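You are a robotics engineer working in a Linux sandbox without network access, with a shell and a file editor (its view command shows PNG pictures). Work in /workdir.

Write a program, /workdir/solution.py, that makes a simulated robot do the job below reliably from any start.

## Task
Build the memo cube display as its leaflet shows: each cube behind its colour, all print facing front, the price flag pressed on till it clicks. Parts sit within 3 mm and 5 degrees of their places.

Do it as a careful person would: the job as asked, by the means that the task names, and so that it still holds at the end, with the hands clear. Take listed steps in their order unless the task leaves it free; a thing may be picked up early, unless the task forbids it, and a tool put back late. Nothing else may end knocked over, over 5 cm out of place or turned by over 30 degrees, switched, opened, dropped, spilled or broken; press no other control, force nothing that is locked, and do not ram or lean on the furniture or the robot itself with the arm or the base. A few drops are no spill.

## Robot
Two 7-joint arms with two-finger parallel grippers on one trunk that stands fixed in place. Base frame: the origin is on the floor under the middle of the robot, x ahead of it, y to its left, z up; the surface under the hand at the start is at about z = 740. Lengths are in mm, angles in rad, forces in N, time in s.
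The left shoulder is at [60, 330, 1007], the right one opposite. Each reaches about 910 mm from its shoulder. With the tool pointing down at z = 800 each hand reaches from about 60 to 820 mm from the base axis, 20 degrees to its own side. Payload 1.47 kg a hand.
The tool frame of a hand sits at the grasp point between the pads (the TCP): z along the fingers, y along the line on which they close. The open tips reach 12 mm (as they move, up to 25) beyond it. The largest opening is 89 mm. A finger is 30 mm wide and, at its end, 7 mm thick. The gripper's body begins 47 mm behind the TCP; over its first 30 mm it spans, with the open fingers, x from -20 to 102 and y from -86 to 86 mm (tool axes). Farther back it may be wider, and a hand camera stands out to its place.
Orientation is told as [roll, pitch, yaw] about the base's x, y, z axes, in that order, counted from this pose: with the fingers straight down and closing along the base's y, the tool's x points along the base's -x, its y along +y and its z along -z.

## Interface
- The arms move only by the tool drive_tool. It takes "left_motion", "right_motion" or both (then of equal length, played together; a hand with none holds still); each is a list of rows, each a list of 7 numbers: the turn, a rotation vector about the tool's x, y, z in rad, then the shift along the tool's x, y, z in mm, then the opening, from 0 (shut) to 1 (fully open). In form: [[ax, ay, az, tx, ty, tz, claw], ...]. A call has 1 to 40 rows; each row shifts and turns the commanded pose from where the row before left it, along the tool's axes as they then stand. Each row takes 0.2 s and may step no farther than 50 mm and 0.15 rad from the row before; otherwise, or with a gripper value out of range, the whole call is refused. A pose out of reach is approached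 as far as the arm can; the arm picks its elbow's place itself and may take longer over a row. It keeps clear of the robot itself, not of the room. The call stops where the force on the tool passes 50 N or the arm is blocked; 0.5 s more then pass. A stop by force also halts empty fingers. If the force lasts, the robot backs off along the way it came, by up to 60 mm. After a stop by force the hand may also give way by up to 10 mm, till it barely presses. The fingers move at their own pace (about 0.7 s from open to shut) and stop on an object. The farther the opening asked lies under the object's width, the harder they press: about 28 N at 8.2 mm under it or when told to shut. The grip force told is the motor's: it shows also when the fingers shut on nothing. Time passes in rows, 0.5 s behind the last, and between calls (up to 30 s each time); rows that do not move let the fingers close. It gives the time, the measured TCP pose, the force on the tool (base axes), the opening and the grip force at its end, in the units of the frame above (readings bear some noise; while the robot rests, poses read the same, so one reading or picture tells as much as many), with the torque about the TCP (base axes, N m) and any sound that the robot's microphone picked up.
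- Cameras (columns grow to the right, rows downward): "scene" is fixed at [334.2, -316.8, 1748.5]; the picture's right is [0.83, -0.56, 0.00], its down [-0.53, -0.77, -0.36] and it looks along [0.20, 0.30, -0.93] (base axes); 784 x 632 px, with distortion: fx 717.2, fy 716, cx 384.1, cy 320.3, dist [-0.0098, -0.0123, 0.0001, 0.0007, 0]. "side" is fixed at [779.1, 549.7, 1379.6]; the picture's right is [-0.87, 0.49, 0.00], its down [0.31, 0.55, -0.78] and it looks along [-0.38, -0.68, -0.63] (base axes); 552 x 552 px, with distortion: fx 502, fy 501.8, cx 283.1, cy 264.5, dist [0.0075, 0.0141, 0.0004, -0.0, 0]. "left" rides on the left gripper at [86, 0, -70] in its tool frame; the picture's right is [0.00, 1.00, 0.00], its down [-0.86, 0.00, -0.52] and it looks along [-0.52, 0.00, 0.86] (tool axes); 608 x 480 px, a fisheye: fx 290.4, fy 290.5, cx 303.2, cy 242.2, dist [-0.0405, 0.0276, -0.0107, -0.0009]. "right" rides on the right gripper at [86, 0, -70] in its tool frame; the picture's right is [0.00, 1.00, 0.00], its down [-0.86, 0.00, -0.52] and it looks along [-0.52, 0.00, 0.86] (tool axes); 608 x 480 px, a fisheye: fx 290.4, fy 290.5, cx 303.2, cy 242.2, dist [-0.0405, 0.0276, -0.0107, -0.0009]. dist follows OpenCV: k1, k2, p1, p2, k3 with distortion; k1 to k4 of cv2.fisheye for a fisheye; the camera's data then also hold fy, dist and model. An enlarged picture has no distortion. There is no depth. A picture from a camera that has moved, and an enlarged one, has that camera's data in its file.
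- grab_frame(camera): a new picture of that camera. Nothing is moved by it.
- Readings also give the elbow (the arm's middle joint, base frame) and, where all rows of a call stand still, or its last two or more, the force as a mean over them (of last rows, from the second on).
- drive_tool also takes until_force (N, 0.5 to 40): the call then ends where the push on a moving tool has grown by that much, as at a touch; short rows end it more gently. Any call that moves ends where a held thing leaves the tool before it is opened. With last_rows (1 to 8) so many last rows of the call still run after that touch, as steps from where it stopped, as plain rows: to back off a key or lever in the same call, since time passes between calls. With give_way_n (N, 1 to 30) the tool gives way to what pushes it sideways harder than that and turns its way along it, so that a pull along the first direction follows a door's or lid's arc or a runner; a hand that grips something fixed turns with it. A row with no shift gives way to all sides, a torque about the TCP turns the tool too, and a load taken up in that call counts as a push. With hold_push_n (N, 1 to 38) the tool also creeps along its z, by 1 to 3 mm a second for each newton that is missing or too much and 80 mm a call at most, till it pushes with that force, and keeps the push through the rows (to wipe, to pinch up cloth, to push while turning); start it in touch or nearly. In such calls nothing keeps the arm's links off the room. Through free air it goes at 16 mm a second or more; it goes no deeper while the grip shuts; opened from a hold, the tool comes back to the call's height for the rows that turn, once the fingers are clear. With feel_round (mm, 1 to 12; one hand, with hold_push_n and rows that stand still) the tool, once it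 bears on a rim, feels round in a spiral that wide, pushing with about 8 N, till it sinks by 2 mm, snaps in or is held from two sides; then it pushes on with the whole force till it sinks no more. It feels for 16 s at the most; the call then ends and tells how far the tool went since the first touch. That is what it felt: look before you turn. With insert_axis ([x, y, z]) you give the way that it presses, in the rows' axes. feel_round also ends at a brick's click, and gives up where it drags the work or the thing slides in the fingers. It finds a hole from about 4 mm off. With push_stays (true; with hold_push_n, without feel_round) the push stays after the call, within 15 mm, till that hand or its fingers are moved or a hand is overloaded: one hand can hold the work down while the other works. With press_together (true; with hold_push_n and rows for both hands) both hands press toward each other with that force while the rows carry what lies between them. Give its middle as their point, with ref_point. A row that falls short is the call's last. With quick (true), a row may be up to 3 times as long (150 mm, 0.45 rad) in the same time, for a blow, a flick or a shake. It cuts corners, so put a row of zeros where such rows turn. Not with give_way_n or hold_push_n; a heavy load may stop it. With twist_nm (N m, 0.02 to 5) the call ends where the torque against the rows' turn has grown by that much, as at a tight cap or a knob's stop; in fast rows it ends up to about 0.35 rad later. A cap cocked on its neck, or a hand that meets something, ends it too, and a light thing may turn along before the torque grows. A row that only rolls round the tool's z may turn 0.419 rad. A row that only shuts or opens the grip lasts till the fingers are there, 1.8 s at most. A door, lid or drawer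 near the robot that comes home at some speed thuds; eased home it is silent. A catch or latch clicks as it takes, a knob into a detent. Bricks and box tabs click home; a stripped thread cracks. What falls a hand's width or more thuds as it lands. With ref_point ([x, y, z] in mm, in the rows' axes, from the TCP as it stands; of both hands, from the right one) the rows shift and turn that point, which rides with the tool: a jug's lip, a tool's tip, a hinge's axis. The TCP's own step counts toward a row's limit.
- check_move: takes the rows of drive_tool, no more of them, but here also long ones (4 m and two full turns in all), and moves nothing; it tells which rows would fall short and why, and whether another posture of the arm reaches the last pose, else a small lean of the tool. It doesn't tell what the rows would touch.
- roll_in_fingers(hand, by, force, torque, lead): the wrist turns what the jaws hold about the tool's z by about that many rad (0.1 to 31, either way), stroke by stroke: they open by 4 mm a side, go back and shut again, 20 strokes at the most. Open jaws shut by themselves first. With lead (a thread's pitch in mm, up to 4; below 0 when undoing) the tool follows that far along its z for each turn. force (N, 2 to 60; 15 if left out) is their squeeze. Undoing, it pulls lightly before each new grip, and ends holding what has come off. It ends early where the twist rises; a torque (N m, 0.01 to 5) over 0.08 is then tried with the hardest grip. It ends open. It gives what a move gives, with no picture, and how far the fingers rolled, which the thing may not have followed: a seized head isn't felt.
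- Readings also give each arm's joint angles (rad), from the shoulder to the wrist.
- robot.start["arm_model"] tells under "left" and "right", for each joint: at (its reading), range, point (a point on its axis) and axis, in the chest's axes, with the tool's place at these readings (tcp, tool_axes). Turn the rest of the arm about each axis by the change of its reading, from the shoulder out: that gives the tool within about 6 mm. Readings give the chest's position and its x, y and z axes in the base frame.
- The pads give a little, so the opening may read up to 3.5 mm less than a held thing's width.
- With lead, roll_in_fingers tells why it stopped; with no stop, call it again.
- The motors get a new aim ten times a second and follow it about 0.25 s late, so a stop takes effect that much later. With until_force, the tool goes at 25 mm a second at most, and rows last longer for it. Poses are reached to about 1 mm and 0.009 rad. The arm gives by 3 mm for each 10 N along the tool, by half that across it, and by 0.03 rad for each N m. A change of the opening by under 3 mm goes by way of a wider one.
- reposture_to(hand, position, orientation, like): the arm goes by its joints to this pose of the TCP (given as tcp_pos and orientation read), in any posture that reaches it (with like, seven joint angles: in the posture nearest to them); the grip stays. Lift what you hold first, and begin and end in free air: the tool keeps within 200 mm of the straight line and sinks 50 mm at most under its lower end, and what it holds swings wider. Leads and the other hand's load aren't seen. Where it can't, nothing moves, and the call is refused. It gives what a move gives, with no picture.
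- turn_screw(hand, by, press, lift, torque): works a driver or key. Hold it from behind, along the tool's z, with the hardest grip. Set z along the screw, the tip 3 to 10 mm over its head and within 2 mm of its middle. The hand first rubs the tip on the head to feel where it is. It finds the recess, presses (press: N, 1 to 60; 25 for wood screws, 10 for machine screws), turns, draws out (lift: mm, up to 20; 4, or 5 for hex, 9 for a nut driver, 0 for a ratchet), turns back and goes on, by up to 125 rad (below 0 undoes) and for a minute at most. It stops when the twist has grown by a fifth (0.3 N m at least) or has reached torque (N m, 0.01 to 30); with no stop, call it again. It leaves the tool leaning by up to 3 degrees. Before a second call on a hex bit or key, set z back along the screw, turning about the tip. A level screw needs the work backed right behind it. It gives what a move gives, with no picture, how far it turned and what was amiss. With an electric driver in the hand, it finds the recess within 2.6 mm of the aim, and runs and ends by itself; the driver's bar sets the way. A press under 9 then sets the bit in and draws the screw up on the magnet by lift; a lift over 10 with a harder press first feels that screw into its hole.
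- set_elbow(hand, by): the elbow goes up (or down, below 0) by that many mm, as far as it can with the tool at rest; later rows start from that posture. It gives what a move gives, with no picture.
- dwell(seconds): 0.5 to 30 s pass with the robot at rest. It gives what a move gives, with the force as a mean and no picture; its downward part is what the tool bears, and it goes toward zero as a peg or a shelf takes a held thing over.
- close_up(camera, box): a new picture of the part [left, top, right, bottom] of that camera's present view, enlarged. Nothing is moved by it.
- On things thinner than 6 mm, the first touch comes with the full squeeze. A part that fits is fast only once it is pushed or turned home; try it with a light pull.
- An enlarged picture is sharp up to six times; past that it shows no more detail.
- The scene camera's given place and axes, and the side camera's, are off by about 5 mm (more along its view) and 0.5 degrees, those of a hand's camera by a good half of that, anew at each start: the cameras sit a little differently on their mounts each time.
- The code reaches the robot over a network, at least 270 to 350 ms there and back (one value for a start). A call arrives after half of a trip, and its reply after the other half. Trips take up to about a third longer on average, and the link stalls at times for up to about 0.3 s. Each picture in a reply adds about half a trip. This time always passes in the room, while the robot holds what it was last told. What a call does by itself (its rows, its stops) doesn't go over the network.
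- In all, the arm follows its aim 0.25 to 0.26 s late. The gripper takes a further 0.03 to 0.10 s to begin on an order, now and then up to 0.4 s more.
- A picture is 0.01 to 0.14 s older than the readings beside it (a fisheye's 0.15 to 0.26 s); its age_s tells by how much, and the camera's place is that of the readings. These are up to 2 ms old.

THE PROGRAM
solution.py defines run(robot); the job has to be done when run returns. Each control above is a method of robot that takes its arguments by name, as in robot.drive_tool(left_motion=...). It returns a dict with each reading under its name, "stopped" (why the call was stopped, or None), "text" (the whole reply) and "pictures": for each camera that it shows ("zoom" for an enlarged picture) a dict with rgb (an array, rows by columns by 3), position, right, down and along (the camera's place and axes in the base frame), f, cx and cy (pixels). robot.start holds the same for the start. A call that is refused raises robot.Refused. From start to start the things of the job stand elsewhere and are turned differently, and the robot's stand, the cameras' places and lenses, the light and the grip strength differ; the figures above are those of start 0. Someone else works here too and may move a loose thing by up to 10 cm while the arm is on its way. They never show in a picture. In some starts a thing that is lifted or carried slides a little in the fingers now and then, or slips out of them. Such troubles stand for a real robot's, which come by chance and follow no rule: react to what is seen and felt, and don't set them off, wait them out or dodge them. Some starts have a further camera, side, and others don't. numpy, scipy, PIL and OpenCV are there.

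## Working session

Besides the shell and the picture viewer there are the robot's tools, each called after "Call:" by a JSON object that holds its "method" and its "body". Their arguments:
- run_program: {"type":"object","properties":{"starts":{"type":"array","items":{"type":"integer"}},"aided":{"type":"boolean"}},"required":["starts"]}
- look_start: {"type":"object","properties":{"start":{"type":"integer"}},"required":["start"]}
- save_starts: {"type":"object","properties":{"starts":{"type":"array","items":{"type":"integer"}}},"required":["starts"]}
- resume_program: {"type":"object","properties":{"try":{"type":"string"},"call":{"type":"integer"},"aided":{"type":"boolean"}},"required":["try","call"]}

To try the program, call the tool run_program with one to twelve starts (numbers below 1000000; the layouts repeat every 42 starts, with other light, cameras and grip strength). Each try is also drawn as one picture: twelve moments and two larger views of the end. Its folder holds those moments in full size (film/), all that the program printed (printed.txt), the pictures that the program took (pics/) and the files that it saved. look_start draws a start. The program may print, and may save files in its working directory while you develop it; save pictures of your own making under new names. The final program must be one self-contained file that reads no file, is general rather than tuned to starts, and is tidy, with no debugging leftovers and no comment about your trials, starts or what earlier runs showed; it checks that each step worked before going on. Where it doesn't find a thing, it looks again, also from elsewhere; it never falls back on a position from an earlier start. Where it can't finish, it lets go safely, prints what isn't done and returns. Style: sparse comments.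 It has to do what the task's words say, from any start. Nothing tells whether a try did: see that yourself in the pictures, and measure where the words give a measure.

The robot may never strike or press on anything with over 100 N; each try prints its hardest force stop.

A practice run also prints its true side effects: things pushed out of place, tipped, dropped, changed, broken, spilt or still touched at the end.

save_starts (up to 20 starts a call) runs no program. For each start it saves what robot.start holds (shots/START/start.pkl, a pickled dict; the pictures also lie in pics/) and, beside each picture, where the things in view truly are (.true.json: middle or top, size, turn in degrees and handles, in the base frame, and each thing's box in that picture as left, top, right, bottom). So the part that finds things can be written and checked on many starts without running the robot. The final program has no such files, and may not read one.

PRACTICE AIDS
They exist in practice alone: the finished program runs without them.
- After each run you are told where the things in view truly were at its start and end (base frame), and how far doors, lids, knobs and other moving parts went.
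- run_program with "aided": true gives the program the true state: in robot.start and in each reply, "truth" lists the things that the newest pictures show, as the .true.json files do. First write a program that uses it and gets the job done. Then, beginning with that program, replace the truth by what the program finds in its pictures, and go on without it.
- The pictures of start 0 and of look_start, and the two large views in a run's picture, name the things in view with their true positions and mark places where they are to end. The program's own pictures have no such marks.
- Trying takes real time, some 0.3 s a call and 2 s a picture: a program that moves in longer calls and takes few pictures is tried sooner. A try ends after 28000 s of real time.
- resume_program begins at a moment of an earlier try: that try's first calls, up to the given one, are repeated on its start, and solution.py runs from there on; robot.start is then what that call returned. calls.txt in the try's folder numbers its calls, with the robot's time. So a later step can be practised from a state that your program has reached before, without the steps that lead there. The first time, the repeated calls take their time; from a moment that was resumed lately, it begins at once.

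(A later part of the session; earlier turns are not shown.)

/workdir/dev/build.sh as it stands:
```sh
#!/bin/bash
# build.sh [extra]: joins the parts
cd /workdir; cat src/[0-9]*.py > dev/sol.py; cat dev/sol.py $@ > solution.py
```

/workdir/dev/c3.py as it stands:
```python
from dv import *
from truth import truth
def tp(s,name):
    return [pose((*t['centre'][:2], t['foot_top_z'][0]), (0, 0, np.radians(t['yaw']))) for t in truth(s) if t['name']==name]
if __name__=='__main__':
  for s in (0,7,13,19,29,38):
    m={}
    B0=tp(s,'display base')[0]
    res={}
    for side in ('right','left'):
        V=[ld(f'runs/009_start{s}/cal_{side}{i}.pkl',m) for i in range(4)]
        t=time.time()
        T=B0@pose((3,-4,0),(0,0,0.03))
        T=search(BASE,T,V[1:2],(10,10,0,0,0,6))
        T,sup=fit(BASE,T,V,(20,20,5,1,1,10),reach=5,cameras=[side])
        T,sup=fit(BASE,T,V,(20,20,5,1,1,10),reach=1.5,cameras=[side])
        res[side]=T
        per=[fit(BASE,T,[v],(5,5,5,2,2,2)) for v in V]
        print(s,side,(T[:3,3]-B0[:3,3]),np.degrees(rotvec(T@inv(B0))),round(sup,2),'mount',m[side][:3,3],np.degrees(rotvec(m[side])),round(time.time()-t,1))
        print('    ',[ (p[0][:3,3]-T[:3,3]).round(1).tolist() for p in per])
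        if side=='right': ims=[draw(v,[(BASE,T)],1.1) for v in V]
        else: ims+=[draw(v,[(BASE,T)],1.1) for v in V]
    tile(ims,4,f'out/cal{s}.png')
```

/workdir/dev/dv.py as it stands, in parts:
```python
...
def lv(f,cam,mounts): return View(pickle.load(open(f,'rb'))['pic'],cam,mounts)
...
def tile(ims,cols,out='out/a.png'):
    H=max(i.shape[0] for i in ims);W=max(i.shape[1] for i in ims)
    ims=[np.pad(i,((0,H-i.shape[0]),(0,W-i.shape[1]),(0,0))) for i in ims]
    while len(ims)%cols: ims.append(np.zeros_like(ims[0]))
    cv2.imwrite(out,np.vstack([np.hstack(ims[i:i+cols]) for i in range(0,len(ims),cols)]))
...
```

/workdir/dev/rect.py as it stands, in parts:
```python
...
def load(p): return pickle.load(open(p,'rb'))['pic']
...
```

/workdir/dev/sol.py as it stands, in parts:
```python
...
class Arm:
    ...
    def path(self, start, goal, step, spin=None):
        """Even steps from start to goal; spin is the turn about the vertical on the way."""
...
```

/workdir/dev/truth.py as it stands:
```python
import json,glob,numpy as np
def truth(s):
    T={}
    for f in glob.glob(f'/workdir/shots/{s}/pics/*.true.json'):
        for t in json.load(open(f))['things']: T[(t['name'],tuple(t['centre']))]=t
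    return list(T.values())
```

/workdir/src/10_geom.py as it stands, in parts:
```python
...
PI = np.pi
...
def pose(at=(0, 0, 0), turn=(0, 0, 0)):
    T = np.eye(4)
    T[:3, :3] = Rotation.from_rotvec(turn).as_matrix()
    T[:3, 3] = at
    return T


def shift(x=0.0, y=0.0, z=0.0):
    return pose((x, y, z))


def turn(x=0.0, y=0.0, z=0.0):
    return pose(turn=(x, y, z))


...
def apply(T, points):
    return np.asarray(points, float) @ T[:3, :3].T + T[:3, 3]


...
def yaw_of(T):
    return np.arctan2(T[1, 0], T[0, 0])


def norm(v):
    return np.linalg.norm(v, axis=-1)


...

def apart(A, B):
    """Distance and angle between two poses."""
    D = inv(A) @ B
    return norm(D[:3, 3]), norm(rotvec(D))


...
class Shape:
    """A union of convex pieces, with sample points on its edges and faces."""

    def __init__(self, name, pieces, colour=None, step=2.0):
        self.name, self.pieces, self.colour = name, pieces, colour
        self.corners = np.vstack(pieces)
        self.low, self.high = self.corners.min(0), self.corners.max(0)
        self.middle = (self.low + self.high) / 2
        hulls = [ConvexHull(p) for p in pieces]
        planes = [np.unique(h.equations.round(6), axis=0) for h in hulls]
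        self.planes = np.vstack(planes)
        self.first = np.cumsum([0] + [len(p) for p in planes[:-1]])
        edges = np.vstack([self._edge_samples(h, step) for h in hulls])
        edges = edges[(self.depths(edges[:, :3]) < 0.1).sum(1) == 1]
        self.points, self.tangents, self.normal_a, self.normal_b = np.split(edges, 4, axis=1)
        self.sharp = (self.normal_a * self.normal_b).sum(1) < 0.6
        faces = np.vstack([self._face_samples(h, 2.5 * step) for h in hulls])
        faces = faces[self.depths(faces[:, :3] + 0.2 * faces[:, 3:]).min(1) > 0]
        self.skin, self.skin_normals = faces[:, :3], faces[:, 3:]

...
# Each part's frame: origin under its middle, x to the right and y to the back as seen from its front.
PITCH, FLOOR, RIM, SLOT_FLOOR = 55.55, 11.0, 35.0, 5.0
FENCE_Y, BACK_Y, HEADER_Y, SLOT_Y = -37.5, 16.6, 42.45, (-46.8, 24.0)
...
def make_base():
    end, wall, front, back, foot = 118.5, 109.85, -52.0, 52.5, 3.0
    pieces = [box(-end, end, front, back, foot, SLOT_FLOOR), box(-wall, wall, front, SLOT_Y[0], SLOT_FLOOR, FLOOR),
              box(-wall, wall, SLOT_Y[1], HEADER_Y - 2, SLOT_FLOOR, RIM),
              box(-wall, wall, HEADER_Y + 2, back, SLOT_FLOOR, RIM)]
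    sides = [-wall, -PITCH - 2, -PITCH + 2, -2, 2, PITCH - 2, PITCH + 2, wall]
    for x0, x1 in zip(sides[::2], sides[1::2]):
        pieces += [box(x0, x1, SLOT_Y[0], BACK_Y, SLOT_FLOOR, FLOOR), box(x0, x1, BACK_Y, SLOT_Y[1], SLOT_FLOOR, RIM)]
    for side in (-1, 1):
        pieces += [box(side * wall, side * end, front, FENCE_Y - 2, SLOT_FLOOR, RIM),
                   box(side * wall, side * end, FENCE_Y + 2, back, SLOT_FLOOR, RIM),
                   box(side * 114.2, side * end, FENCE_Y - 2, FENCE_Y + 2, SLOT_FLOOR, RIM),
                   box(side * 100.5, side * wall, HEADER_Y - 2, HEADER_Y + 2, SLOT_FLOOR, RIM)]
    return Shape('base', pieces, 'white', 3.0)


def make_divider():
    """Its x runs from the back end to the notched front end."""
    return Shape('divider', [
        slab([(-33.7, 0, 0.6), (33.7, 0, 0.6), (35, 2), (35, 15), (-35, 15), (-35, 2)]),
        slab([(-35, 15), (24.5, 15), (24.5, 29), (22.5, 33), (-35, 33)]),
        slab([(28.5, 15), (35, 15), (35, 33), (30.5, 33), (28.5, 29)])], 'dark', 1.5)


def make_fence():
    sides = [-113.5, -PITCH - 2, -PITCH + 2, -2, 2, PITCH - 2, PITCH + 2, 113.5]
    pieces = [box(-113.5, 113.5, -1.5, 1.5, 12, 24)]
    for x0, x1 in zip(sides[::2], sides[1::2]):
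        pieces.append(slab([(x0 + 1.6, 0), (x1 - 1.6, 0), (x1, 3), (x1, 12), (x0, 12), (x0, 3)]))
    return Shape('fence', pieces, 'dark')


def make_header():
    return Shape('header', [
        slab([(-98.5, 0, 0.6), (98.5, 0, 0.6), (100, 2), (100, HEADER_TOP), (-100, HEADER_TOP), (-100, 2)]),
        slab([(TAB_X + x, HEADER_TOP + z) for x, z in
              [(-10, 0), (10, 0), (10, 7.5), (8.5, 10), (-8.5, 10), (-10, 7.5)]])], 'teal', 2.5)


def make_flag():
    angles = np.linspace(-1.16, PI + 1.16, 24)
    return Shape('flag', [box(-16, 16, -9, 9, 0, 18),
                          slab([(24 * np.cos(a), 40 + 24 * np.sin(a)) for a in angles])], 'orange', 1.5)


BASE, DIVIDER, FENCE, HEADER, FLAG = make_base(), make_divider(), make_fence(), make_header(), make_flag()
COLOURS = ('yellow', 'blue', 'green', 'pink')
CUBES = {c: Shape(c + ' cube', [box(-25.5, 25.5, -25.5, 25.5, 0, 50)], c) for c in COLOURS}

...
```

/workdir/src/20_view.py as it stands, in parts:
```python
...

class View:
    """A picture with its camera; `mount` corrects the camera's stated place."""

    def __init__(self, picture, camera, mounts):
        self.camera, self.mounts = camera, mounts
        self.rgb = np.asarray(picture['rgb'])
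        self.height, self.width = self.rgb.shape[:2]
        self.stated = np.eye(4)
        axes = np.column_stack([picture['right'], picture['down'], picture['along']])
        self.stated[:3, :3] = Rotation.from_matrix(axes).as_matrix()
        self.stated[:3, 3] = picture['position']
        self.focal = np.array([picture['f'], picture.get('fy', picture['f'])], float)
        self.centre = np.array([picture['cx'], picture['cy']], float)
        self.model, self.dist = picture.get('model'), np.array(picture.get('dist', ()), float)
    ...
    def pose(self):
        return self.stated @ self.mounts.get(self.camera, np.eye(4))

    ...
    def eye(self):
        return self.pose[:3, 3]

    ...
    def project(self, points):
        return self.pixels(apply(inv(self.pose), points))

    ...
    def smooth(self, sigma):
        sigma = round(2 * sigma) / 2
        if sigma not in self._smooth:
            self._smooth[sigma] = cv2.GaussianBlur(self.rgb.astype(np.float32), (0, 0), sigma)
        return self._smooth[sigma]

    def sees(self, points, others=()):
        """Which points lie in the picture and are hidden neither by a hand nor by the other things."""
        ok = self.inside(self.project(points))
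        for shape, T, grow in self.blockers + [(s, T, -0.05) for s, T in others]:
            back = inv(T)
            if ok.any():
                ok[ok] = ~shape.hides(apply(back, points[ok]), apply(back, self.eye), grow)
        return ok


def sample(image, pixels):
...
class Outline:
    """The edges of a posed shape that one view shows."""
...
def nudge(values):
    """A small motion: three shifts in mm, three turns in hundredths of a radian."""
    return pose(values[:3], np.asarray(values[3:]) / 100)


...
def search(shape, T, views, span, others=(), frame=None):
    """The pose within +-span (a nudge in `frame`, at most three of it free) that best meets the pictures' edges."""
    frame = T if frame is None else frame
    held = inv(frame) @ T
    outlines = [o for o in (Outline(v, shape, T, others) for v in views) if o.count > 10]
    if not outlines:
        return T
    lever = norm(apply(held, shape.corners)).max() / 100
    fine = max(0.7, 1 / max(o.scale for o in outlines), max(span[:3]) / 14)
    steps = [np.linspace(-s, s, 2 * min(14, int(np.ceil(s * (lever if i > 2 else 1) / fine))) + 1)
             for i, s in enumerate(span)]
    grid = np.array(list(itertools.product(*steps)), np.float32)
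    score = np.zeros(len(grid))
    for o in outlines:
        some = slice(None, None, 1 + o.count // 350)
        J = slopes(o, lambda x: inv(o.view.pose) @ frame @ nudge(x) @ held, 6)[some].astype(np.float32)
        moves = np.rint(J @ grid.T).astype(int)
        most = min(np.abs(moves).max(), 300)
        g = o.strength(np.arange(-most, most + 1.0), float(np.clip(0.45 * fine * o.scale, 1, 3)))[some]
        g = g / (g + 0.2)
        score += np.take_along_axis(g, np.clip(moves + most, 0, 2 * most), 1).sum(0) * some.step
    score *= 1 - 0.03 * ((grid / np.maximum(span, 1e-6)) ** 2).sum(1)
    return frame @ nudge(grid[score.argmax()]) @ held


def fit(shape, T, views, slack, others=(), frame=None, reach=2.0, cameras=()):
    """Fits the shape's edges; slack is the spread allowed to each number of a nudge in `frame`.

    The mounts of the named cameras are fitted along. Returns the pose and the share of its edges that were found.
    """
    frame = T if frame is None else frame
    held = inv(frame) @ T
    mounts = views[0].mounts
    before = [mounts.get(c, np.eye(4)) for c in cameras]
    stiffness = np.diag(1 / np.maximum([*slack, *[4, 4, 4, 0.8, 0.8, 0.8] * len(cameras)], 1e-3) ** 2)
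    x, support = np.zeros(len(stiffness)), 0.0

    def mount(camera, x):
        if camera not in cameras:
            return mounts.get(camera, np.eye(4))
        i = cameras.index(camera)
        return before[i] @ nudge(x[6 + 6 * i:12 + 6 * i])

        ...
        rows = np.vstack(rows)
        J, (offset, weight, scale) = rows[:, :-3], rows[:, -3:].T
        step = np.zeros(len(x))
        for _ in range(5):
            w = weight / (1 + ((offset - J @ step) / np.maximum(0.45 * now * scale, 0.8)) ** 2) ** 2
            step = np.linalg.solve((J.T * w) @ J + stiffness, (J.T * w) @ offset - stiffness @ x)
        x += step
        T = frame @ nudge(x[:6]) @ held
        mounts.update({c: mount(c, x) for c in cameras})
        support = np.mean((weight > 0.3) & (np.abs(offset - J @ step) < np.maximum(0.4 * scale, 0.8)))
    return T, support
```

View /workdir/out/a.png

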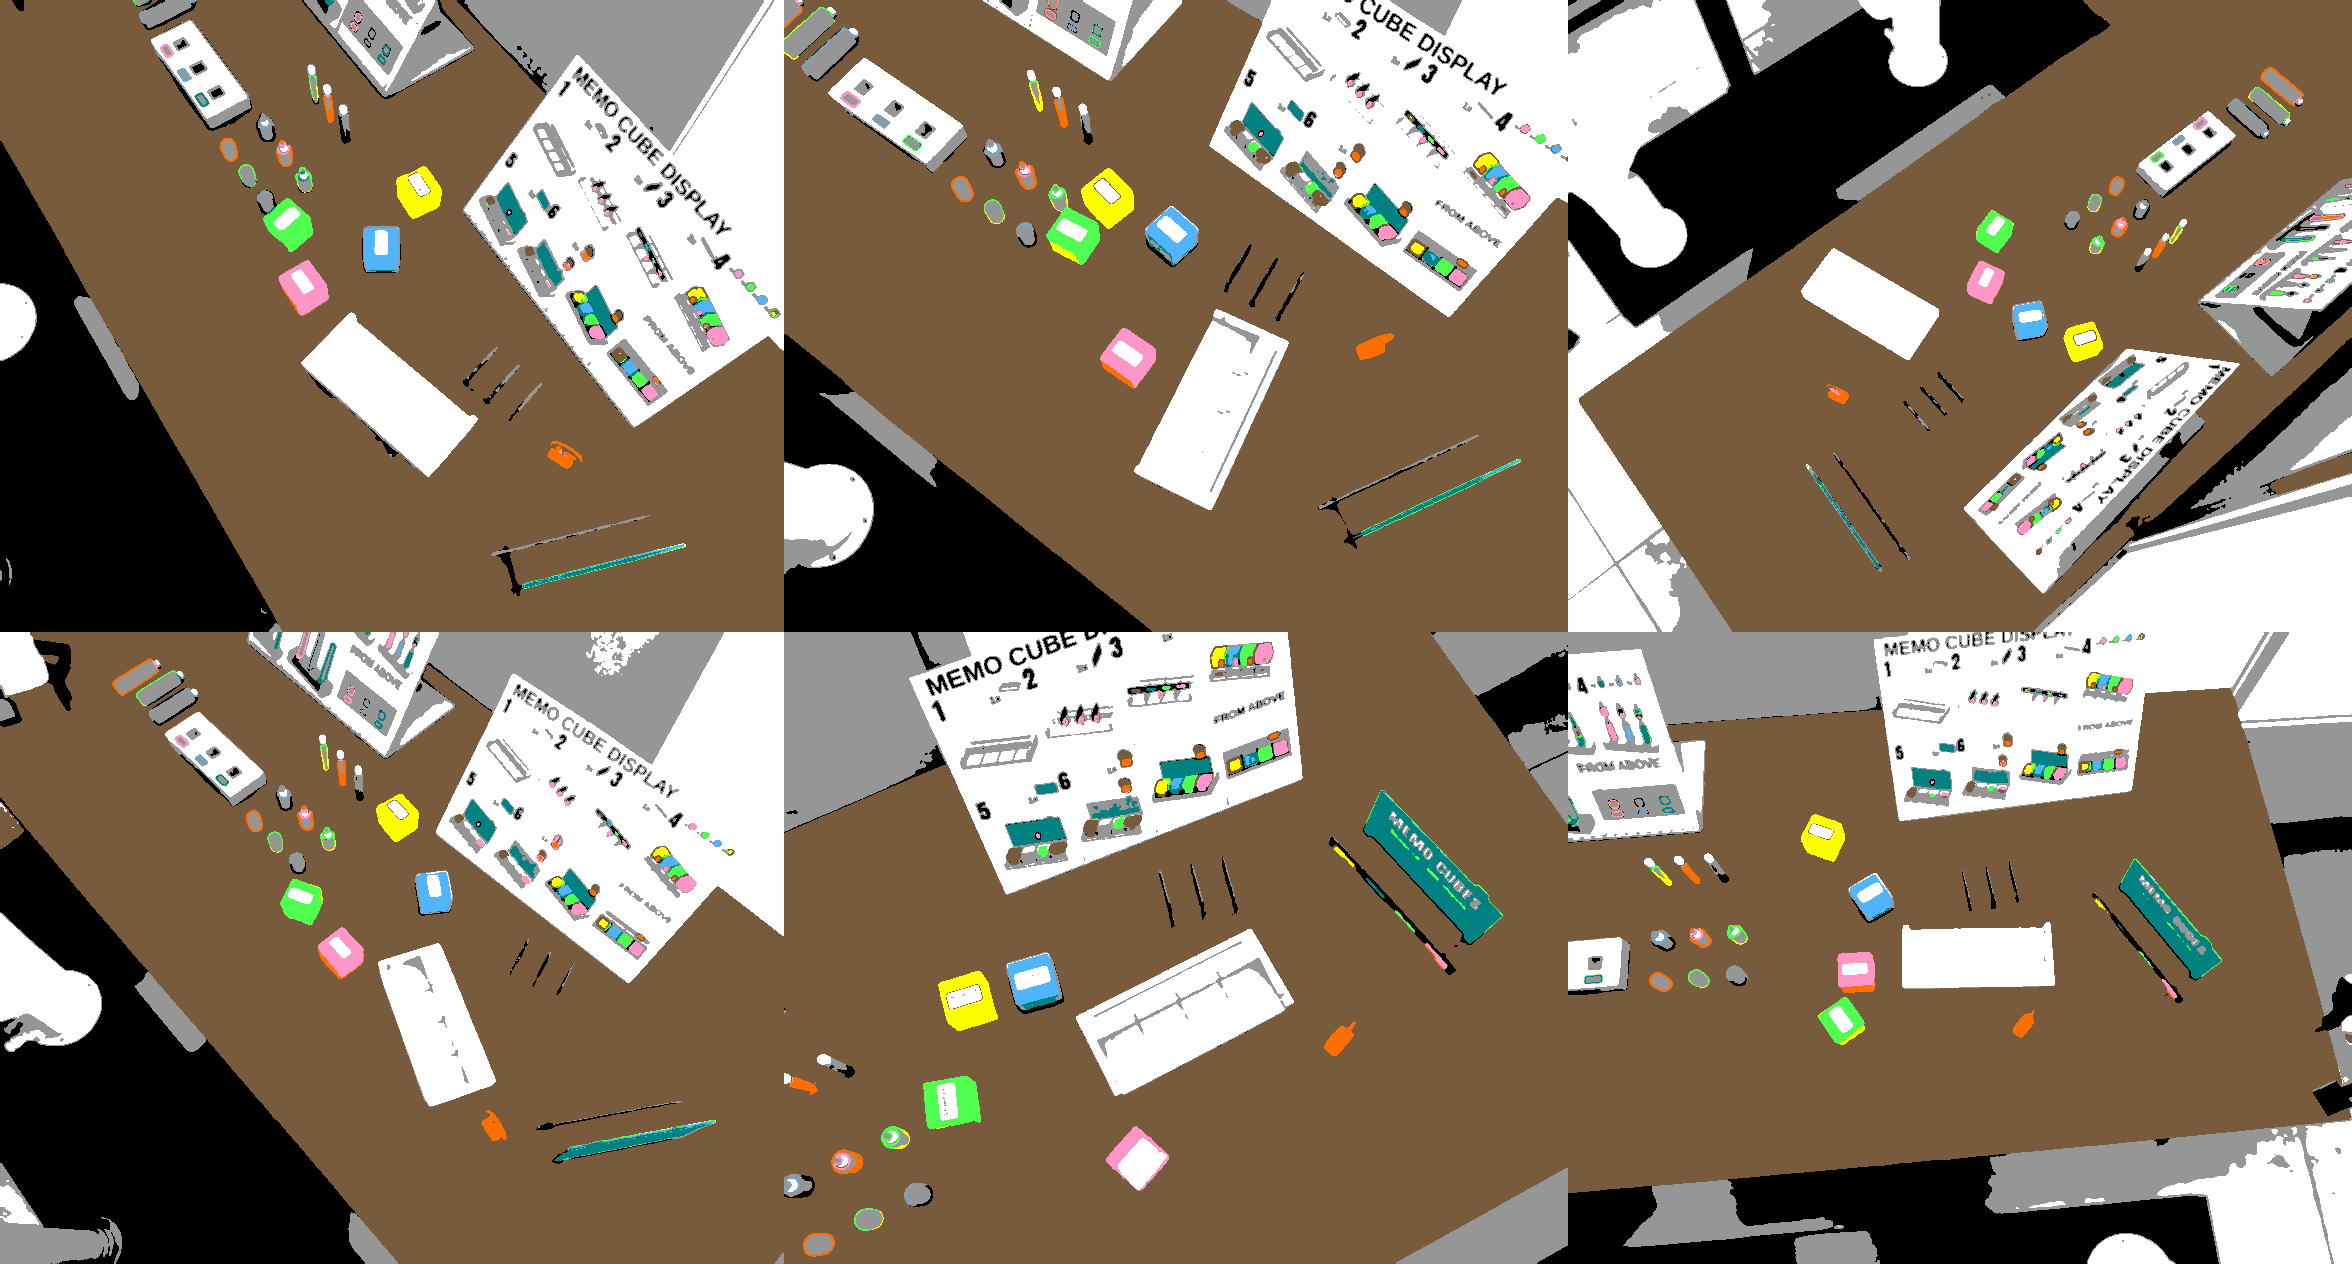

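```bash
cd /workdir && ls runs/006_start0 runs/007_start0 runs/008_start0 | tr '\n' ' '; cat > dev/m2.py <<'E'
from dv import *
from c3 import tp
T0,M=pickle.load(open('out/cal0.pkl','rb')); m={'right':M}
for f in sorted(glob.glob('runs/00[678]_start0/*.pkl')):
    d=pickle.load(open(f,'rb')); p=d['pic']; print(f[5:],np.round(p['position']),np.round(p['along'],2),round(p['f']),p['rgb'].shape[:2])
E
python3 dev/m2.py
```

```text
runs/006_start0: base.pkl base.png base2.pkl base2.png base2_w.pkl base2_w.png base3.pkl base3.png base3_w.pkl base3_w.png base_w.pkl base_w.png board.pkl board.png board_w.pkl board_w.png calls.txt div.pkl div.png div2.pkl div2.png div2_w.pkl div2_w.png div_w.pkl div_w.png film film.png flag.pkl flag.png flag2.pkl flag2.png flag2_w.pkl flag2_w.png flag_w.pkl flag_w.png leafh.pkl leafh.png lf0.pkl lf0.png lf1.pkl lf1.png lf2.pkl lf2.png lf3.pkl lf3.png lf4.pkl lf4.png lf5.pkl lf5.png lf6.pkl lf6.png lf7.pkl lf7.png pics printed.txt solution.py  runs/007_start0: cal0.pkl cal0.png cal0_w.pkl cal0_w.png cal1.pkl cal1.png cal1_w.pkl cal1_w.png cal2.pkl cal2.png cal2_w.pkl cal2_w.png cal3.pkl cal3.png cal3_w.pkl cal3_w.png cal4.pkl cal4.png cal4_w.pkl cal4_w.png cal5.pkl cal5.png cal5_w.pkl cal5_w.png calls.txt cube0.pkl cube0.png cube1.pkl cube1.png cube2.pkl cube2.png film film.png g0.pkl g0.png g1.pkl g1.png g2.pkl g2.png g3.pkl g3.png pics printed.txt self0.pkl self0.png self1.pkl self1.png solution.py  runs/008_start0: calls.txt div0.pkl div0.png div1.pkl div1.png div2.pkl div2.png div_own.pkl div_own.png fence0.pkl fence0.png fence1.pkl fence1.png fence_own.pkl fence_own.png fenceb0.pkl fenceb0.png film film.png flag0.pkl flag0.png flag1.pkl flag1.png flag2.pkl flag2.png flag3.pkl flag3.png flag_own.pkl flag_own.png head0.pkl head0.png head1.pkl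 head1.png head2.pkl head2.png head_own.pkl head_own.png pics printed.txt solution.py 006_start0/base.pkl [ 373. -127.  990.] [ 0.44  0.11 -0.89] 483 (608, 608)
006_start0/base2.pkl [447.  60. 963.] [ 0.15 -0.6  -0.78] 616 (608, 608)
006_start0/base2_w.pkl [447.  60. 963.] [ 0.15 -0.6  -0.78] 290 (480, 608)
006_start0/base3.pkl [645. -56. 964.] [-0.6  -0.15 -0.79] 482 (608, 608)
006_start0/base3_w.pkl [645. -56. 964.] [-0.6  -0.15 -0.79] 290 (480, 608)
006_start0/base_w.pkl [ 373. -127.  990.] [ 0.44  0.11 -0.89] 290 (480, 608)
006_start0/board.pkl [ 653. -206.  996.] [-0.26 -0.68 -0.69] 543 (608, 608)
006_start0/board_w.pkl [ 653. -207.  996.] [-0.26 -0.68 -0.69] 290 (480, 608)
006_start0/div.pkl [529.  -5. 929.] [ 0.38 -0.66 -0.64] 935 (608, 608)
006_start0/div2.pkl [ 527. -202.  966.] [ 0.44  0.1  -0.89] 805 (608, 608)
006_start0/div2_w.pkl [ 527. -202.  965.] [ 0.44  0.1  -0.89] 290 (480, 608)
006_start0/div_w.pkl [529.  -5. 929.] [ 0.38 -0.66 -0.64] 290 (480, 608)
006_start0/flag.pkl [ 456. -371.  952.] [ 0.69  0.26 -0.68] 1346 (608, 608)
006_start0/flag2.pkl [ 578. -155.  972.] [ 0.22 -0.58 -0.78] 1349 (608, 608)
006_start0/flag2_w.pkl [ 579. -155.  972.] [ 0.22 -0.58 -0.78] 290 (480, 608)
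006_start0/flag_w.pkl [ 456. -371.  953.] [ 0.69  0.26 -0.68] 290 (480, 608)
006_start0/leafh.pkl [ 509. -133. 1024.] [ 0.99  0.   -0.13] 290 (480, 608)
006_start0/lf0.pkl [ 509. -133. 1024.] [ 0.99  0.   -0.13] 923 (608, 608)
006_start0/lf1.pkl [ 509. -133. 1025.] [ 0.99  0.   -0.13] 1209 (608, 608)
006_start0/lf2.pkl [ 509. -133. 1025.] [ 0.99  0.   -0.13] 1231 (608, 608)
006_start0/lf3.pkl [ 509. -133. 1025.] [ 0.99  0.   -0.13] 983 (608, 608)
006_start0/lf4.pkl [ 509. -133. 1025.] [ 0.99  0.   -0.13] 1068 (608, 608)
006_start0/lf5.pkl [ 509. -133. 1025.] [ 0.99  0.   -0.13] 1325 (608, 608)
006_start0/lf6.pkl [ 509. -133. 1025.] [ 0.99  0.   -0.13] 1344 (608, 608)
006_start0/lf7.pkl [ 509. -133. 1025.] [ 0.99  0.   -0.13] 1124 (608, 608)
007_start0/cal0.pkl [ 384. -123.  930.] [ 0.51  0.12 -0.85] 430 (608, 608)
007_start0/cal0_w.pkl [ 384. -123.  930.] [ 0.51  0.12 -0.85] 290 (480, 608)
007_start0/cal1.pkl [ 458. -193.  930.] [ 0.16  0.49 -0.86] 540 (608, 608)
007_start0/cal1_w.pkl [ 458. -193.  930.] [ 0.16  0.49 -0.86] 290 (480, 608)
007_start0/cal2.pkl [461.   5. 931.] [ 0.12 -0.51 -0.85] 542 (608, 608)
007_start0/cal2_w.pkl [461.   5. 930.] [ 0.12 -0.5  -0.85] 290 (480, 608)
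007_start0/cal3.pkl [589. -72. 930.] [-0.5  -0.13 -0.85] 430 (608, 608)
007_start0/cal3_w.pkl [589. -72. 930.] [-0.5  -0.13 -0.85] 290 (480, 608)
007_start0/cal4.pkl [ 441.  -71. 1056.] [ 0.15 -0.08 -0.98] 542 (608, 608)
007_start0/cal4_w.pkl [ 441.  -72. 1056.] [ 0.15 -0.08 -0.98] 290 (480, 608)
007_start0/cal5.pkl [557.  24. 904.] [-0.35 -0.61 -0.72] 428 (608, 608)
007_start0/cal5_w.pkl [557.  24. 904.] [-0.35 -0.61 -0.72] 290 (480, 608)
007_start0/cube0.pkl [414. 110. 995.] [ 0.27  0.   -0.96] 1110 (608, 608)
007_start0/cube1.pkl [476. 215. 966.] [ 0.06 -0.52 -0.85] 1097 (608, 608)
007_start0/cube2.pkl [453.  48. 940.] [ 0.67  0.2  -0.72] 1113 (608, 608)
007_start0/g0.pkl [ 397.  319. 1120.] [ 0.2  -0.94 -0.27] 579 (608, 608)
007_start0/g1.pkl [ 398.  319. 1120.] [ 0.2  -0.94 -0.27] 582 (608, 608)
007_start0/g2.pkl [ 398.  319. 1120.] [ 0.2  -0.94 -0.27] 582 (608, 608)
007_start0/g3.pkl [ 398.  319. 1120.] [ 0.2  -0.94 -0.27] 582 (608, 608)
007_start0/self0.pkl [ 449.  -14. 1070.] [-0.   -0.52 -0.85] 290 (480, 608)
007_start0/self1.pkl [ 449.  -15. 1070.] [ 0.   -0.52 -0.86] 290 (480, 608)
008_start0/div0.pkl [480. 110. 964.] [ 0. -1. -0.] 1341 (608, 608)
008_start0/div1.pkl [480. 110. 964.] [ 0. -1. -0.] 1341 (608, 608)
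008_start0/div2.pkl [480. 110. 964.] [ 0. -1. -0.] 1349 (608, 608)
008_start0/div_own.pkl [ 535. -159. 1068.] [ 0.51  0.11 -0.85] 290 (480, 608)
008_start0/fence0.pkl [480. 110. 964.] [ 0. -1. -0.] 292 (608, 608)
008_start0/fence1.pkl [480. 110. 964.] [ 0. -1.  0.] 294 (608, 608)
008_start0/fence_own.pkl [ 500. -362. 1069.] [ 0.48 -0.19 -0.85] 290 (480, 608)
008_start0/fenceb0.pkl [480. 110. 964.] [ 0. -1. -0.] 925 (608, 608)
008_start0/flag0.pkl [480. 110. 964.] [ 0. -1. -0.] 1349 (608, 608)
008_start0/flag1.pkl [480. 110. 964.] [ 0. -1.  0.] 1349 (608, 608)
008_start0/flag2.pkl [480. 110. 964.] [ 0. -1. -0.] 1693 (608, 608)
008_start0/flag3.pkl [480. 110. 964.] [ 0. -1. -0.] 1620 (608, 608)
008_start0/flag_own.pkl [ 607. -224. 1069.] [ 0.19 -0.48 -0.86] 290 (480, 608)
008_start0/head0.pkl [480. 110. 964.] [ 0. -1.  0.] 281 (608, 608)
008_start0/head1.pkl [480. 110. 964.] [ 0. -1.  0.] 281 (608, 608)
008_start0/head2.pkl [480. 110. 964.] [ 0. -1. -0.] 1321 (608, 608)
008_start0/head_own.pkl [ 484. -405. 1069.] [ 0.48 -0.19 -0.86] 290 (480, 608)
```

```bash
cd /workdir && python3 - <<'E'
import sys; sys.path.insert(0,'dev')
from dv import *
ims=[]
for f in ['008_start0/div0','008_start0/fence0','008_start0/fenceb0','008_start0/head0','008_start0/head2','008_start0/flag0','008_start0/flag2','007_start0/cube0']:
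    v=lv('runs/'+f+'.pkl','x',{}); ims.append(cv2.resize(np.clip(v.rgb[:,:,::-1]*1.4,0,255).astype(np.uint8),(480,480),interpolation=cv2.INTER_AREA))
tile(ims,4)
E
```

```text
(no output)
```

View /workdir/out/a.png

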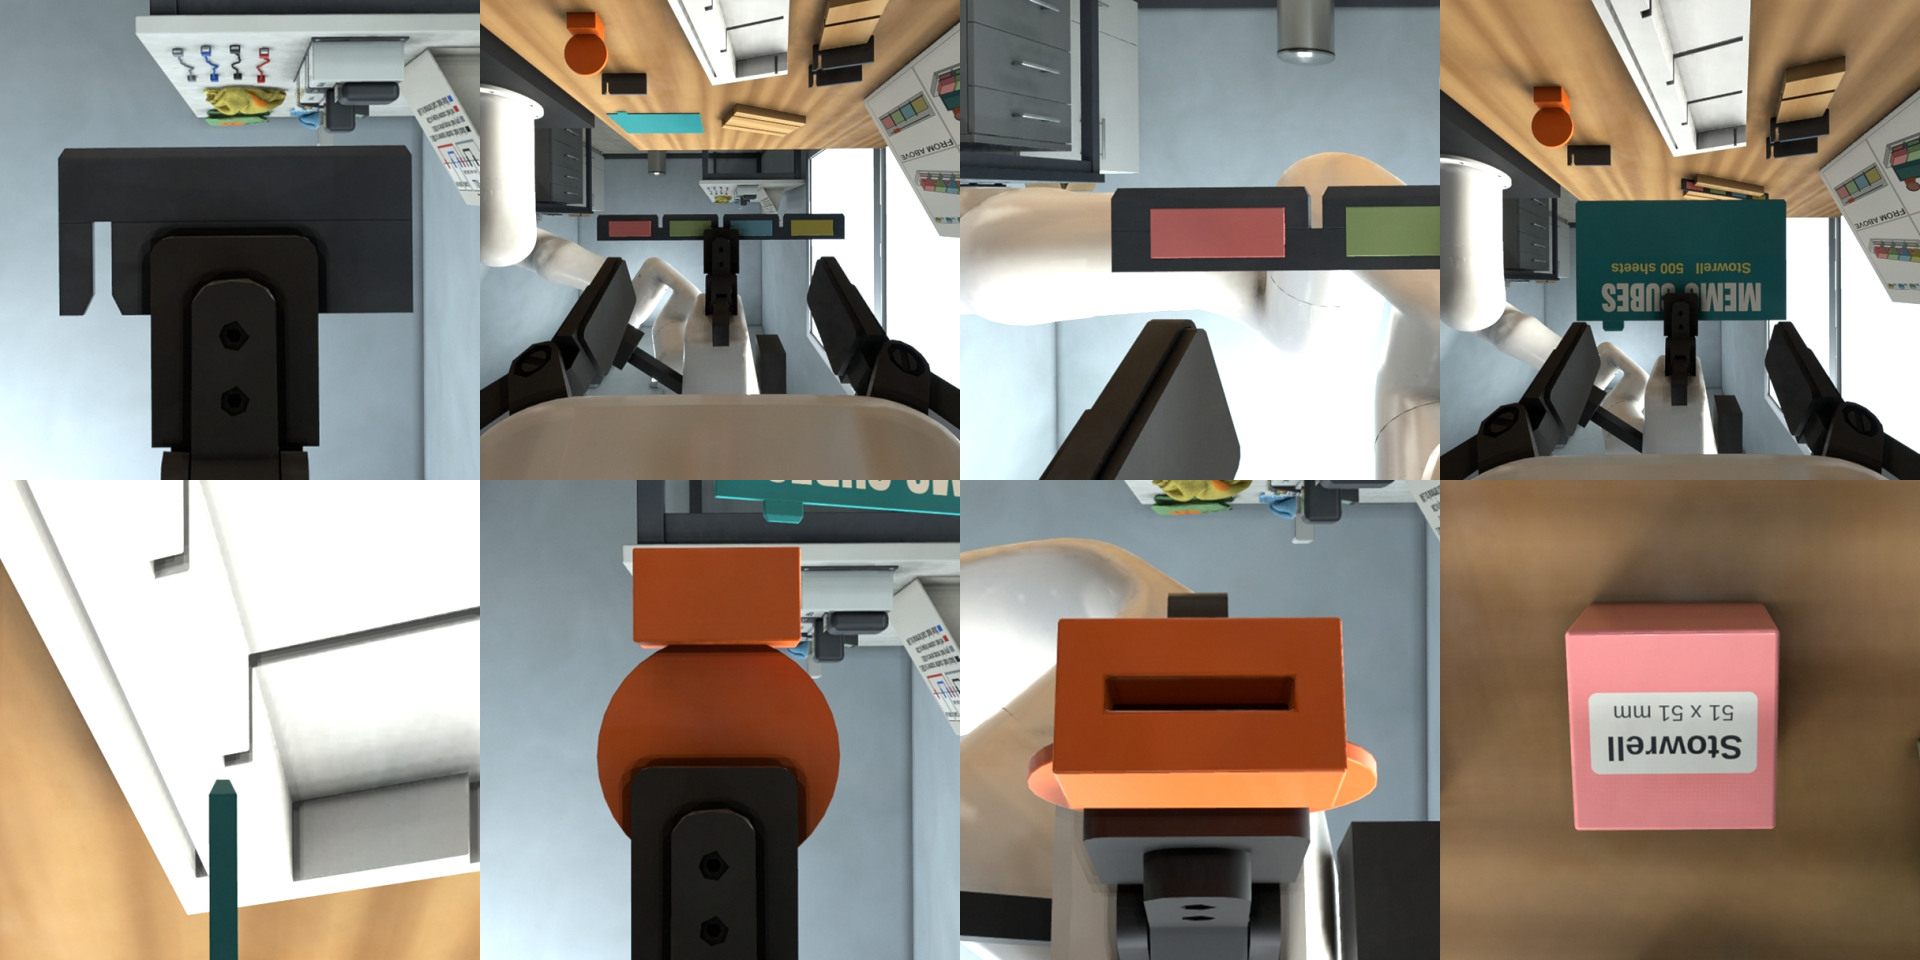

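```bash
cd /workdir && python3 - <<'E'
import re
g=open('src/10_geom.py').read()
g=g.replace('''    def __init__(self, name, pieces, colour=None, step=2.0):
        self.name, self.pieces, self.colour = name, pieces, colour
''','''    def __init__(self, name, pieces, colours=(), step=2.0):
        self.name, self.pieces, self.colours = name, pieces, colours
''')
g=g.replace("Shape('base', pieces, 'white', 3.0)","Shape('base', pieces, ('white', 'grey'), 3.0)")
g=g.replace("(28.5, 29)])], 'dark', 1.5)","(28.5, 29)])], ('dark', 'grey'), 1.5)")
g=g.replace("Shape('fence', pieces, 'dark')","Shape('fence', pieces, ('dark', 'grey'))")
g=g.replace("])], 'teal', 2.5)","])], ('teal',), 2.5)").replace("])], 'orange', 1.5)","])], ('orange',), 1.5)")
g=g.replace("0, 50)], c) for c","0, 50)], (c,)) for c")
g=g.replace("PITCH, FLOOR,","TABLE = 740.0\nPITCH, FLOOR,")
g=g.replace('''def apart(A, B):''','''def grid(*axes):
    return np.stack(np.meshgrid(*axes, indexing='ij'), -1).astype(float)


def apart(A, B):''')
open('src/10_geom.py','w').write(g)

v=open('src/20_view.py').read()
v=v.replace('''class View:
    """A picture with its camera; `mount` corrects the camera's stated place."""

    def __init__(self, picture, camera, mounts):
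        self.camera, self.mounts = camera, mounts
''','''# Against the table's wood: log red/green, log blue/green, and the range of the log brightness.
TINTS = {'wood': [(0, 0, -0.5, 0.4), (0.07, -0.08, -0.8, 0.2), (-0.06, 0.08, 0, 0.4)],
         'white': [(-0.22, 0.3, 0.2, 1.2)],
         'grey': [(-0.22, 0.3, -0.3, 0)],
         'dark': [(-0.2, 0.27, -3, -0.5), (-0.1, 0.13, -3, -0.8)],
         'yellow': [(-0.16, -0.33, -0.4, 0.6), (-0.17, -0.12, 0.25, 0.8)],
         'blue': [(-0.55, 0.41, -0.2, 0.7)],
         'green': [(-0.39, 0.03, -0.3, 0.7)],
         'pink': [(0.22, 0.31, -0.3, 0.7), (0.02, 0.31, 0.4, 0.9)],
         'orange': [(0.45, -0.25, -0.9, 0.4), (0.3, -0.02, -0.6, 0.5), (0.5, -0.55, -0.9, 0.2)],
         'teal': [(-0.8, 0.26, -1.4, 0.1), (-0.5, 0.22, -1.2, -0.3)],
         'other': [(-0.6, 1.1, -1.5, 0.3), (1.0, 0.3, -1.5, 0.2), (0.6, 0.25, -1.5, -0.1), (-0.9, -0.3, -1.5, 0)]}


class Camera:
    """What a camera's pictures share: the lens, the correction of its place and how the wood looks."""

    def __init__(self, name, picture):
        self.name, self.lens, self.mount = name, picture, np.eye(4)
        view = View(picture, self)
        table = grid(range(300, 760, 12), range(-460, 300, 12), [TABLE]).reshape(-1, 3)
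        self.wood = np.median(np.log(sample(view.smooth(1), view.project(table[view.sees(table)])) + 4), axis=0)


class View:
    def __init__(self, picture, camera):
        self.camera = camera
''')
v=v.replace("self.stated @ self.mounts.get(self.camera, np.eye(4))","self.stated @ self.camera.mount")
v=v.replace('''    def sees(self, points, others=()):''','''    @functools.cached_property
    def tints(self):
        d = np.log(self.smooth(1) + 4) - self.camera.wood
        red, blue, light = d[..., 0] - d[..., 1], d[..., 2] - d[..., 1], d.mean(-1)
        return np.argmin([np.min([(red - r) ** 2 + (blue - b) ** 2 + 0.3 * (light - light.clip(low, high)) ** 2
                                  for r, b, low, high in kinds], axis=0) for kinds in TINTS.values()], axis=0)

    def shows(self, colours, points):
        """How far each point lies on one of these colours, 0 to 1."""
        mask = np.isin(self.tints, [list(TINTS).index(c) for c in colours])
        return sample(mask.astype(np.float32), self.project(points))

    def sees(self, points, others=()):''')
v=v.replace('''    mounts = views[0].mounts
    before = [mounts.get(c, np.eye(4)) for c in cameras]
''','''    before = [c.mount for c in cameras]
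''').replace("            return mounts.get(camera, np.eye(4))\n","            return camera.mount\n")
v=v.replace("        mounts.update({c: mount(c, x) for c in cameras})\n","        for camera in cameras:\n            camera.mount = mount(camera, x)\n")
v=v.replace("    grid = np.array(list(itertools.product(*steps)), np.float32)\n    score = np.zeros(len(grid))","    tries = grid(*steps).reshape(-1, 6).astype(np.float32)\n    score = np.zeros(len(tries))")
v=v.replace("J @ grid.T","J @ tries.T").replace("((grid / np.maximum","((tries / np.maximum").replace("nudge(grid[score","nudge(tries[score")
open('src/20_view.py','w').write(v)
E
cat > src/30_find.py <<'E'


# ---------------------------------------------------------------- finding things

CELL = 2.0
WORKPLACE = np.array([(230, -620), (860, 520)])


def silhouette(shape, T, eye):
    """The outline that a posed shape covers on the table, as seen from the eye."""
    sight = apply(T, shape.corners) - eye
    flat = eye[:2] + sight[:, :2] * ((TABLE - eye[2]) / np.minimum(sight[:, 2], -40))[:, None]
    return cv2.convexHull(flat.astype(np.float32))[:, 0]


def locate(view, shape, rest, others=(), near=None, radius=130.0):
    """Where the view may show this shape, lying as `rest` up to a turn about the vertical: (score, pose), best first."""
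    size = norm(shape.high - shape.low)
    low, high = WORKPLACE if near is None else (near[:2] - radius, near[:2] + radius)
    origin = np.floor(low - 1.5 * size)
    table = grid(*[np.arange(a, b + 1.5 * size, CELL) for a, b in zip(origin, high)], [TABLE])[:, :, 0]
    coarse = table[::3, ::3]
    seen = view.sees(coarse.reshape(-1, 3), others).reshape(coarse.shape[:2]).astype(np.float32)
    seen = cv2.erode(cv2.resize(seen, table.shape[1::-1]), np.ones((3, 3)))
    own, wood = view.shows(shape.colours, table) * seen, view.shows(['wood'], table)
    inner = cv2.dilate(0.6 * own + (0.4 - 1.4 * wood) * seen, np.ones((2, 2)))
    maps = np.dstack([inner, wood * seen - own + 0.4 * (1 - seen)]).astype(np.float32)
    rest = shift(*-apply(rest, shape.middle) * (1, 1, 0)) @ rest
    gain = 1 - (apply(rest, shape.middle)[2] - TABLE) / (view.eye[2] - TABLE)

    def match(at, yaw, slack):
        T = shift(*at) @ turn(z=yaw) @ rest
        outline = (silhouette(shape, T, view.eye) - origin) / CELL
        first, last = np.floor(outline.min(0)).astype(int) - 5, np.ceil(outline.max(0)).astype(int) + 6
        if (first < slack).any() or (last + slack > maps.shape[:2]).any():
            return -1.0, at, yaw
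        mask = np.zeros(last - first, np.uint8)
        cv2.fillConvexPoly(mask, np.rint((outline - first)[:, ::-1] * 16).astype(np.int32), 1, cv2.LINE_8, 4)
        away = cv2.distanceTransform(1 - mask, cv2.DIST_L2, 3)
        ring = (away > 1.2) & (away < 4)
        template = np.dstack([mask / mask.sum(), ring / ring.sum()]).astype(np.float32) / 2
        window = maps[first[0] - slack:last[0] + slack, first[1] - slack:last[1] + slack]
        _, score, _, (column, row) = cv2.minMaxLoc(cv2.matchTemplate(window, template, cv2.TM_CCORR))
        return score, at + (np.array([row, column]) - slack) * CELL * gain, yaw

    by_wood = cv2.blur(wood * seen, (int(size * 0.6) // 2 + 8,) * 2) > 0.15
    spots = view.eye[:2] + (table[(own > 0.5) & by_wood][:, :2] - view.eye[:2]) * gain
    spots = spots[((spots > low) & (spots < high)).all(1)]
    step = 30 + size / 8
    cells, counts = np.unique(np.rint(spots / step), axis=0, return_counts=True)
    turns = np.linspace(0, PI, int(size / 5), endpoint=False)
    rough = [max((match(cell * step, yaw, int(step / CELL * 0.8)) for yaw in turns), key=lambda m: m[0])
             for cell in cells[counts >= 3]]
    found = []
    for score, at, yaw in sorted(rough, key=lambda m: -m[0])[:12]:
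        for span in (turns[1], turns[1] / 3):
            score, at, yaw = max((match(at, yaw + d, 4) for d in np.linspace(-span, span, 7)), key=lambda m: m[0])
        found.append((score, shift(*at) @ turn(z=yaw) @ rest))
    found.sort(key=lambda f: -f[0])
    return [(score, T) for i, (score, T) in enumerate(found)
            if all(norm(T[:2, 3] - U[:2, 3]) > 22 for _, U in found[:i])]
E
cat > dev/dv.py <<'E'
import pickle,sys,json,glob,time
from sol import *
from truth import truth
np.set_printoptions(precision=2,suppress=True,linewidth=170)
def cams(s):
    d=pickle.load(open(f'/workdir/shots/{s}/start.pkl','rb'))
    return {k:Camera(k,p) for k,p in d['pictures'].items()}
def tp(s,name):
    return [pose((*t['centre'][:2], t['foot_top_z'][0]), (0, 0, np.radians(t['yaw']))) for t in truth(s) if t['name']==name]
def lv(f,cam): return View(pickle.load(open(f,'rb'))['pic'],cam)
def draw(view,things,gain=1.3,sc=1):
    im=np.clip(view.rgb[:,:,::-1]*gain,0,255).astype(np.uint8)
    im=cv2.resize(im,None,fx=sc,fy=sc,interpolation=cv2.INTER_CUBIC if sc>1 else cv2.INTER_AREA)
    for s,T in things:
        o=Outline(view,s,T,[t for t in things if t[1] is not T])
        for p in o.pixels: cv2.circle(im,tuple(np.round(((p+.5)*sc-.5)*8).astype(int)),6,(0,255,0),-1,cv2.LINE_AA,3)
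    return im
def tile(ims,cols,out='out/a.png'):
    H=max(i.shape[0] for i in ims);W=max(i.shape[1] for i in ims)
    ims=[np.pad(i,((0,H-i.shape[0]),(0,W-i.shape[1]),(0,0))) for i in ims]
    while len(ims)%cols: ims.append(np.zeros_like(ims[0]))
    cv2.imwrite(out,np.vstack([np.hstack(ims[i:i+cols]) for i in range(0,len(ims),cols)]))
def ld(f,C=None):
    d=pickle.load(open(f,'rb')); v=View.__new__(View)
    v.__dict__.update({k:d[k] for k in('rgb','stated','focal','centre','model','dist')})
    if C is None:
        v.camera=Camera.__new__(Camera); v.camera.__dict__.update(name=d['camera'],mount=d['mount'],wood=d['wood'])
    else: v.camera=C[d['camera']]
    v.height,v.width=v.rgb.shape[:2]; v._smooth={}
    v.blockers=[((fingers_shape if n=='fingers' else hand_shape)(w),T,g) for n,w,T,g in d['blockers']]
    return v
E
dev/build.sh; cat > dev/f1.py <<'E'
from dv import *
for s in (0,7,13,19,29,38):
    C=cams(s); v=ld(f'runs/009_start{s}/scene.pkl',C)
    others=[]
    items=[(BASE,740,tp(s,'display base'),PI)]+[(CUBES[c],740,[T],PI/2) for c,T in zip(COLOURS,tp(s,'memo cube'))]+[(HEADER,746,tp(s,'header board'),PI),(FENCE,746,tp(s,'front fence'),PI),(FLAG,740,tp(s,'price flag'),PI),(DIVIDER,746,[T@turn(z=PI/2) for T in tp(s,'divider')],PI)]
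    for sh,z,Ts,per in items:
        t=time.time(); F=locate(v,sh,shift(z=z),others); n=len(Ts)
        e=[]
        for sc,T in F[:n]:
            U=min(Ts,key=lambda U:norm(U[:2,3]-T[:2,3])); e.append(f'{sc:.2f} d={norm(U[:2,3]-T[:2,3]):.0f} a={np.degrees((yaw_of(T)-yaw_of(U)+per/2)%per-per/2):.0f}')
            others.append((sh,T))
        print(s,sh.name,e,'next',[round(f[0],2) for f in F[n:n+2]],f'{time.time()-t:.1f}s')
E
python3 dev/f1.py
```

```text
0 base ['0.95 d=3 a=-1'] next [0.71, 0.7] 10.6s
0 yellow cube ['0.94 d=9 a=1'] next [0.45, 0.32] 0.4s
0 blue cube ['0.89 d=5 a=4'] next [0.45, 0.31] 0.6s
0 green cube ['0.86 d=9 a=-3'] next [0.46, 0.31] 0.7s
0 pink cube ['0.94 d=9 a=0'] next [0.49, 0.32] 0.5s
0 header ['0.83 d=7 a=-0'] next [0.74, 0.74] 2.3s
0 fence ['0.81 d=3 a=-0'] next [0.64, 0.6] 5.5s
0 flag ['0.86 d=5 a=4'] next [0.69, 0.65] 0.5s
0 divider ['0.87 d=3 a=0', '0.83 d=5 a=-1', '0.80 d=6 a=2'] next [0.68] 1.3s
7 base ['0.99 d=5 a=0'] next [0.75, 0.7] 8.9s
7 yellow cube ['0.93 d=3 a=0'] next [0.65, 0.3] 0.5s
7 blue cube ['0.88 d=3 a=0'] next [0.28, 0.26] 0.5s
7 green cube ['0.82 d=3 a=-5'] next [0.35, 0.34] 0.6s
7 pink cube ['0.92 d=3 a=-1'] next [0.48, 0.28] 0.5s
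7 header ['0.73 d=5 a=1'] next [0.62, 0.62] 1.8s
7 fence ['0.95 d=3 a=1'] next [0.72, 0.46] 3.8s
7 flag ['0.96 d=5 a=9'] next [0.76, 0.62] 0.5s
7 divider ['0.91 d=4 a=1', '0.88 d=3 a=1', '0.83 d=3 a=2'] next [0.71, 0.68] 0.9s
13 base ['1.00 d=16 a=-0'] next [0.54, 0.54] 12.2s
13 yellow cube ['0.93 d=15 a=1'] next [0.7, 0.68] 0.6s
13 blue cube ['0.91 d=14 a=-1'] next [0.35, 0.33] 0.6s
13 green cube ['0.93 d=17 a=1'] next [0.47, 0.47] 0.6s
13 pink cube ['0.95 d=17 a=-0'] next [0.45, 0.38] 0.6s
13 header ['0.70 d=13 a=0'] next [0.56, 0.49] 1.4s
13 fence ['0.91 d=15 a=0'] next [0.83, 0.78] 5.1s
13 flag ['0.86 d=14 a=-4'] next [0.62, 0.6] 0.5s
13 divider ['0.90 d=183 a=-2', '0.82 d=14 a=-2', '0.75 d=14 a=-2'] next [0.62] 1.4s
19 base ['1.00 d=11 a=0'] next [0.72, 0.71] 12.5s
19 yellow cube ['0.93 d=13 a=-2'] next [0.71] 0.7s
19 blue cube ['0.91 d=12 a=0'] next [0.29, 0.28] 0.5s
19 green cube ['0.91 d=13 a=5'] next [0.45, 0.31] 0.7s
19 pink cube ['0.93 d=11 a=2'] next [0.49, 0.32] 0.5s
19 header ['0.94 d=10 a=1'] next [0.81, 0.63] 2.0s
19 fence ['0.67 d=12 a=1'] next [0.61, 0.54] 4.7s
19 flag ['0.91 d=14 a=1'] next [0.79, 0.63] 0.5s
19 divider ['0.66 d=574 a=-17', '0.64 d=10 a=0', '0.62 d=269 a=-48'] next [0.6, 0.55] 1.1s
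29 base ['0.99 d=3 a=1'] next [0.61, 0.59] 9.3s
29 yellow cube ['0.92 d=4 a=2'] next [0.66, 0.29] 0.4s
29 blue cube ['0.88 d=3 a=2'] next [0.47, 0.37] 0.4s
29 green cube ['0.88 d=3 a=-2'] next [0.48, 0.48] 0.6s
29 pink cube ['0.83 d=3 a=-2'] next [0.44, 0.26] 0.4s
29 header ['0.83 d=5 a=1'] next [0.61, 0.6] 1.7s
29 fence ['0.68 d=8 a=-1'] next [0.58, 0.57] 3.3s
29 flag ['0.91 d=4 a=-2'] next [0.57, 0.53] 0.3s
29 divider ['0.85 d=8 a=-0', '0.82 d=7 a=-2', '0.79 d=4 a=-2'] next [0.56, 0.53] 0.9s
38 base ['0.88 d=12 a=-1'] next [0.65, 0.62] 10.0s
38 yellow cube ['0.93 d=10 a=1'] next [0.69, 0.29] 0.6s
38 blue cube ['0.89 d=9 a=-3'] next [0.47, 0.39] 0.5s
38 green cube ['0.86 d=11 a=-0'] next [0.48, 0.48] 0.7s
38 pink cube ['0.87 d=11 a=-1'] next [0.44, 0.26] 0.5s
38 header ['0.82 d=13 a=-0'] next [0.6, 0.58] 2.2s
38 fence ['0.67 d=12 a=-1'] next [0.55, 0.54] 6.1s
38 flag ['0.92 d=13 a=1'] next [0.7, 0.57] 0.5s
38 divider ['0.80 d=12 a=-2', '0.68 d=11 a=-2', '0.65 d=568 a=-5'] next [0.63, 0.57] 1.4s
```

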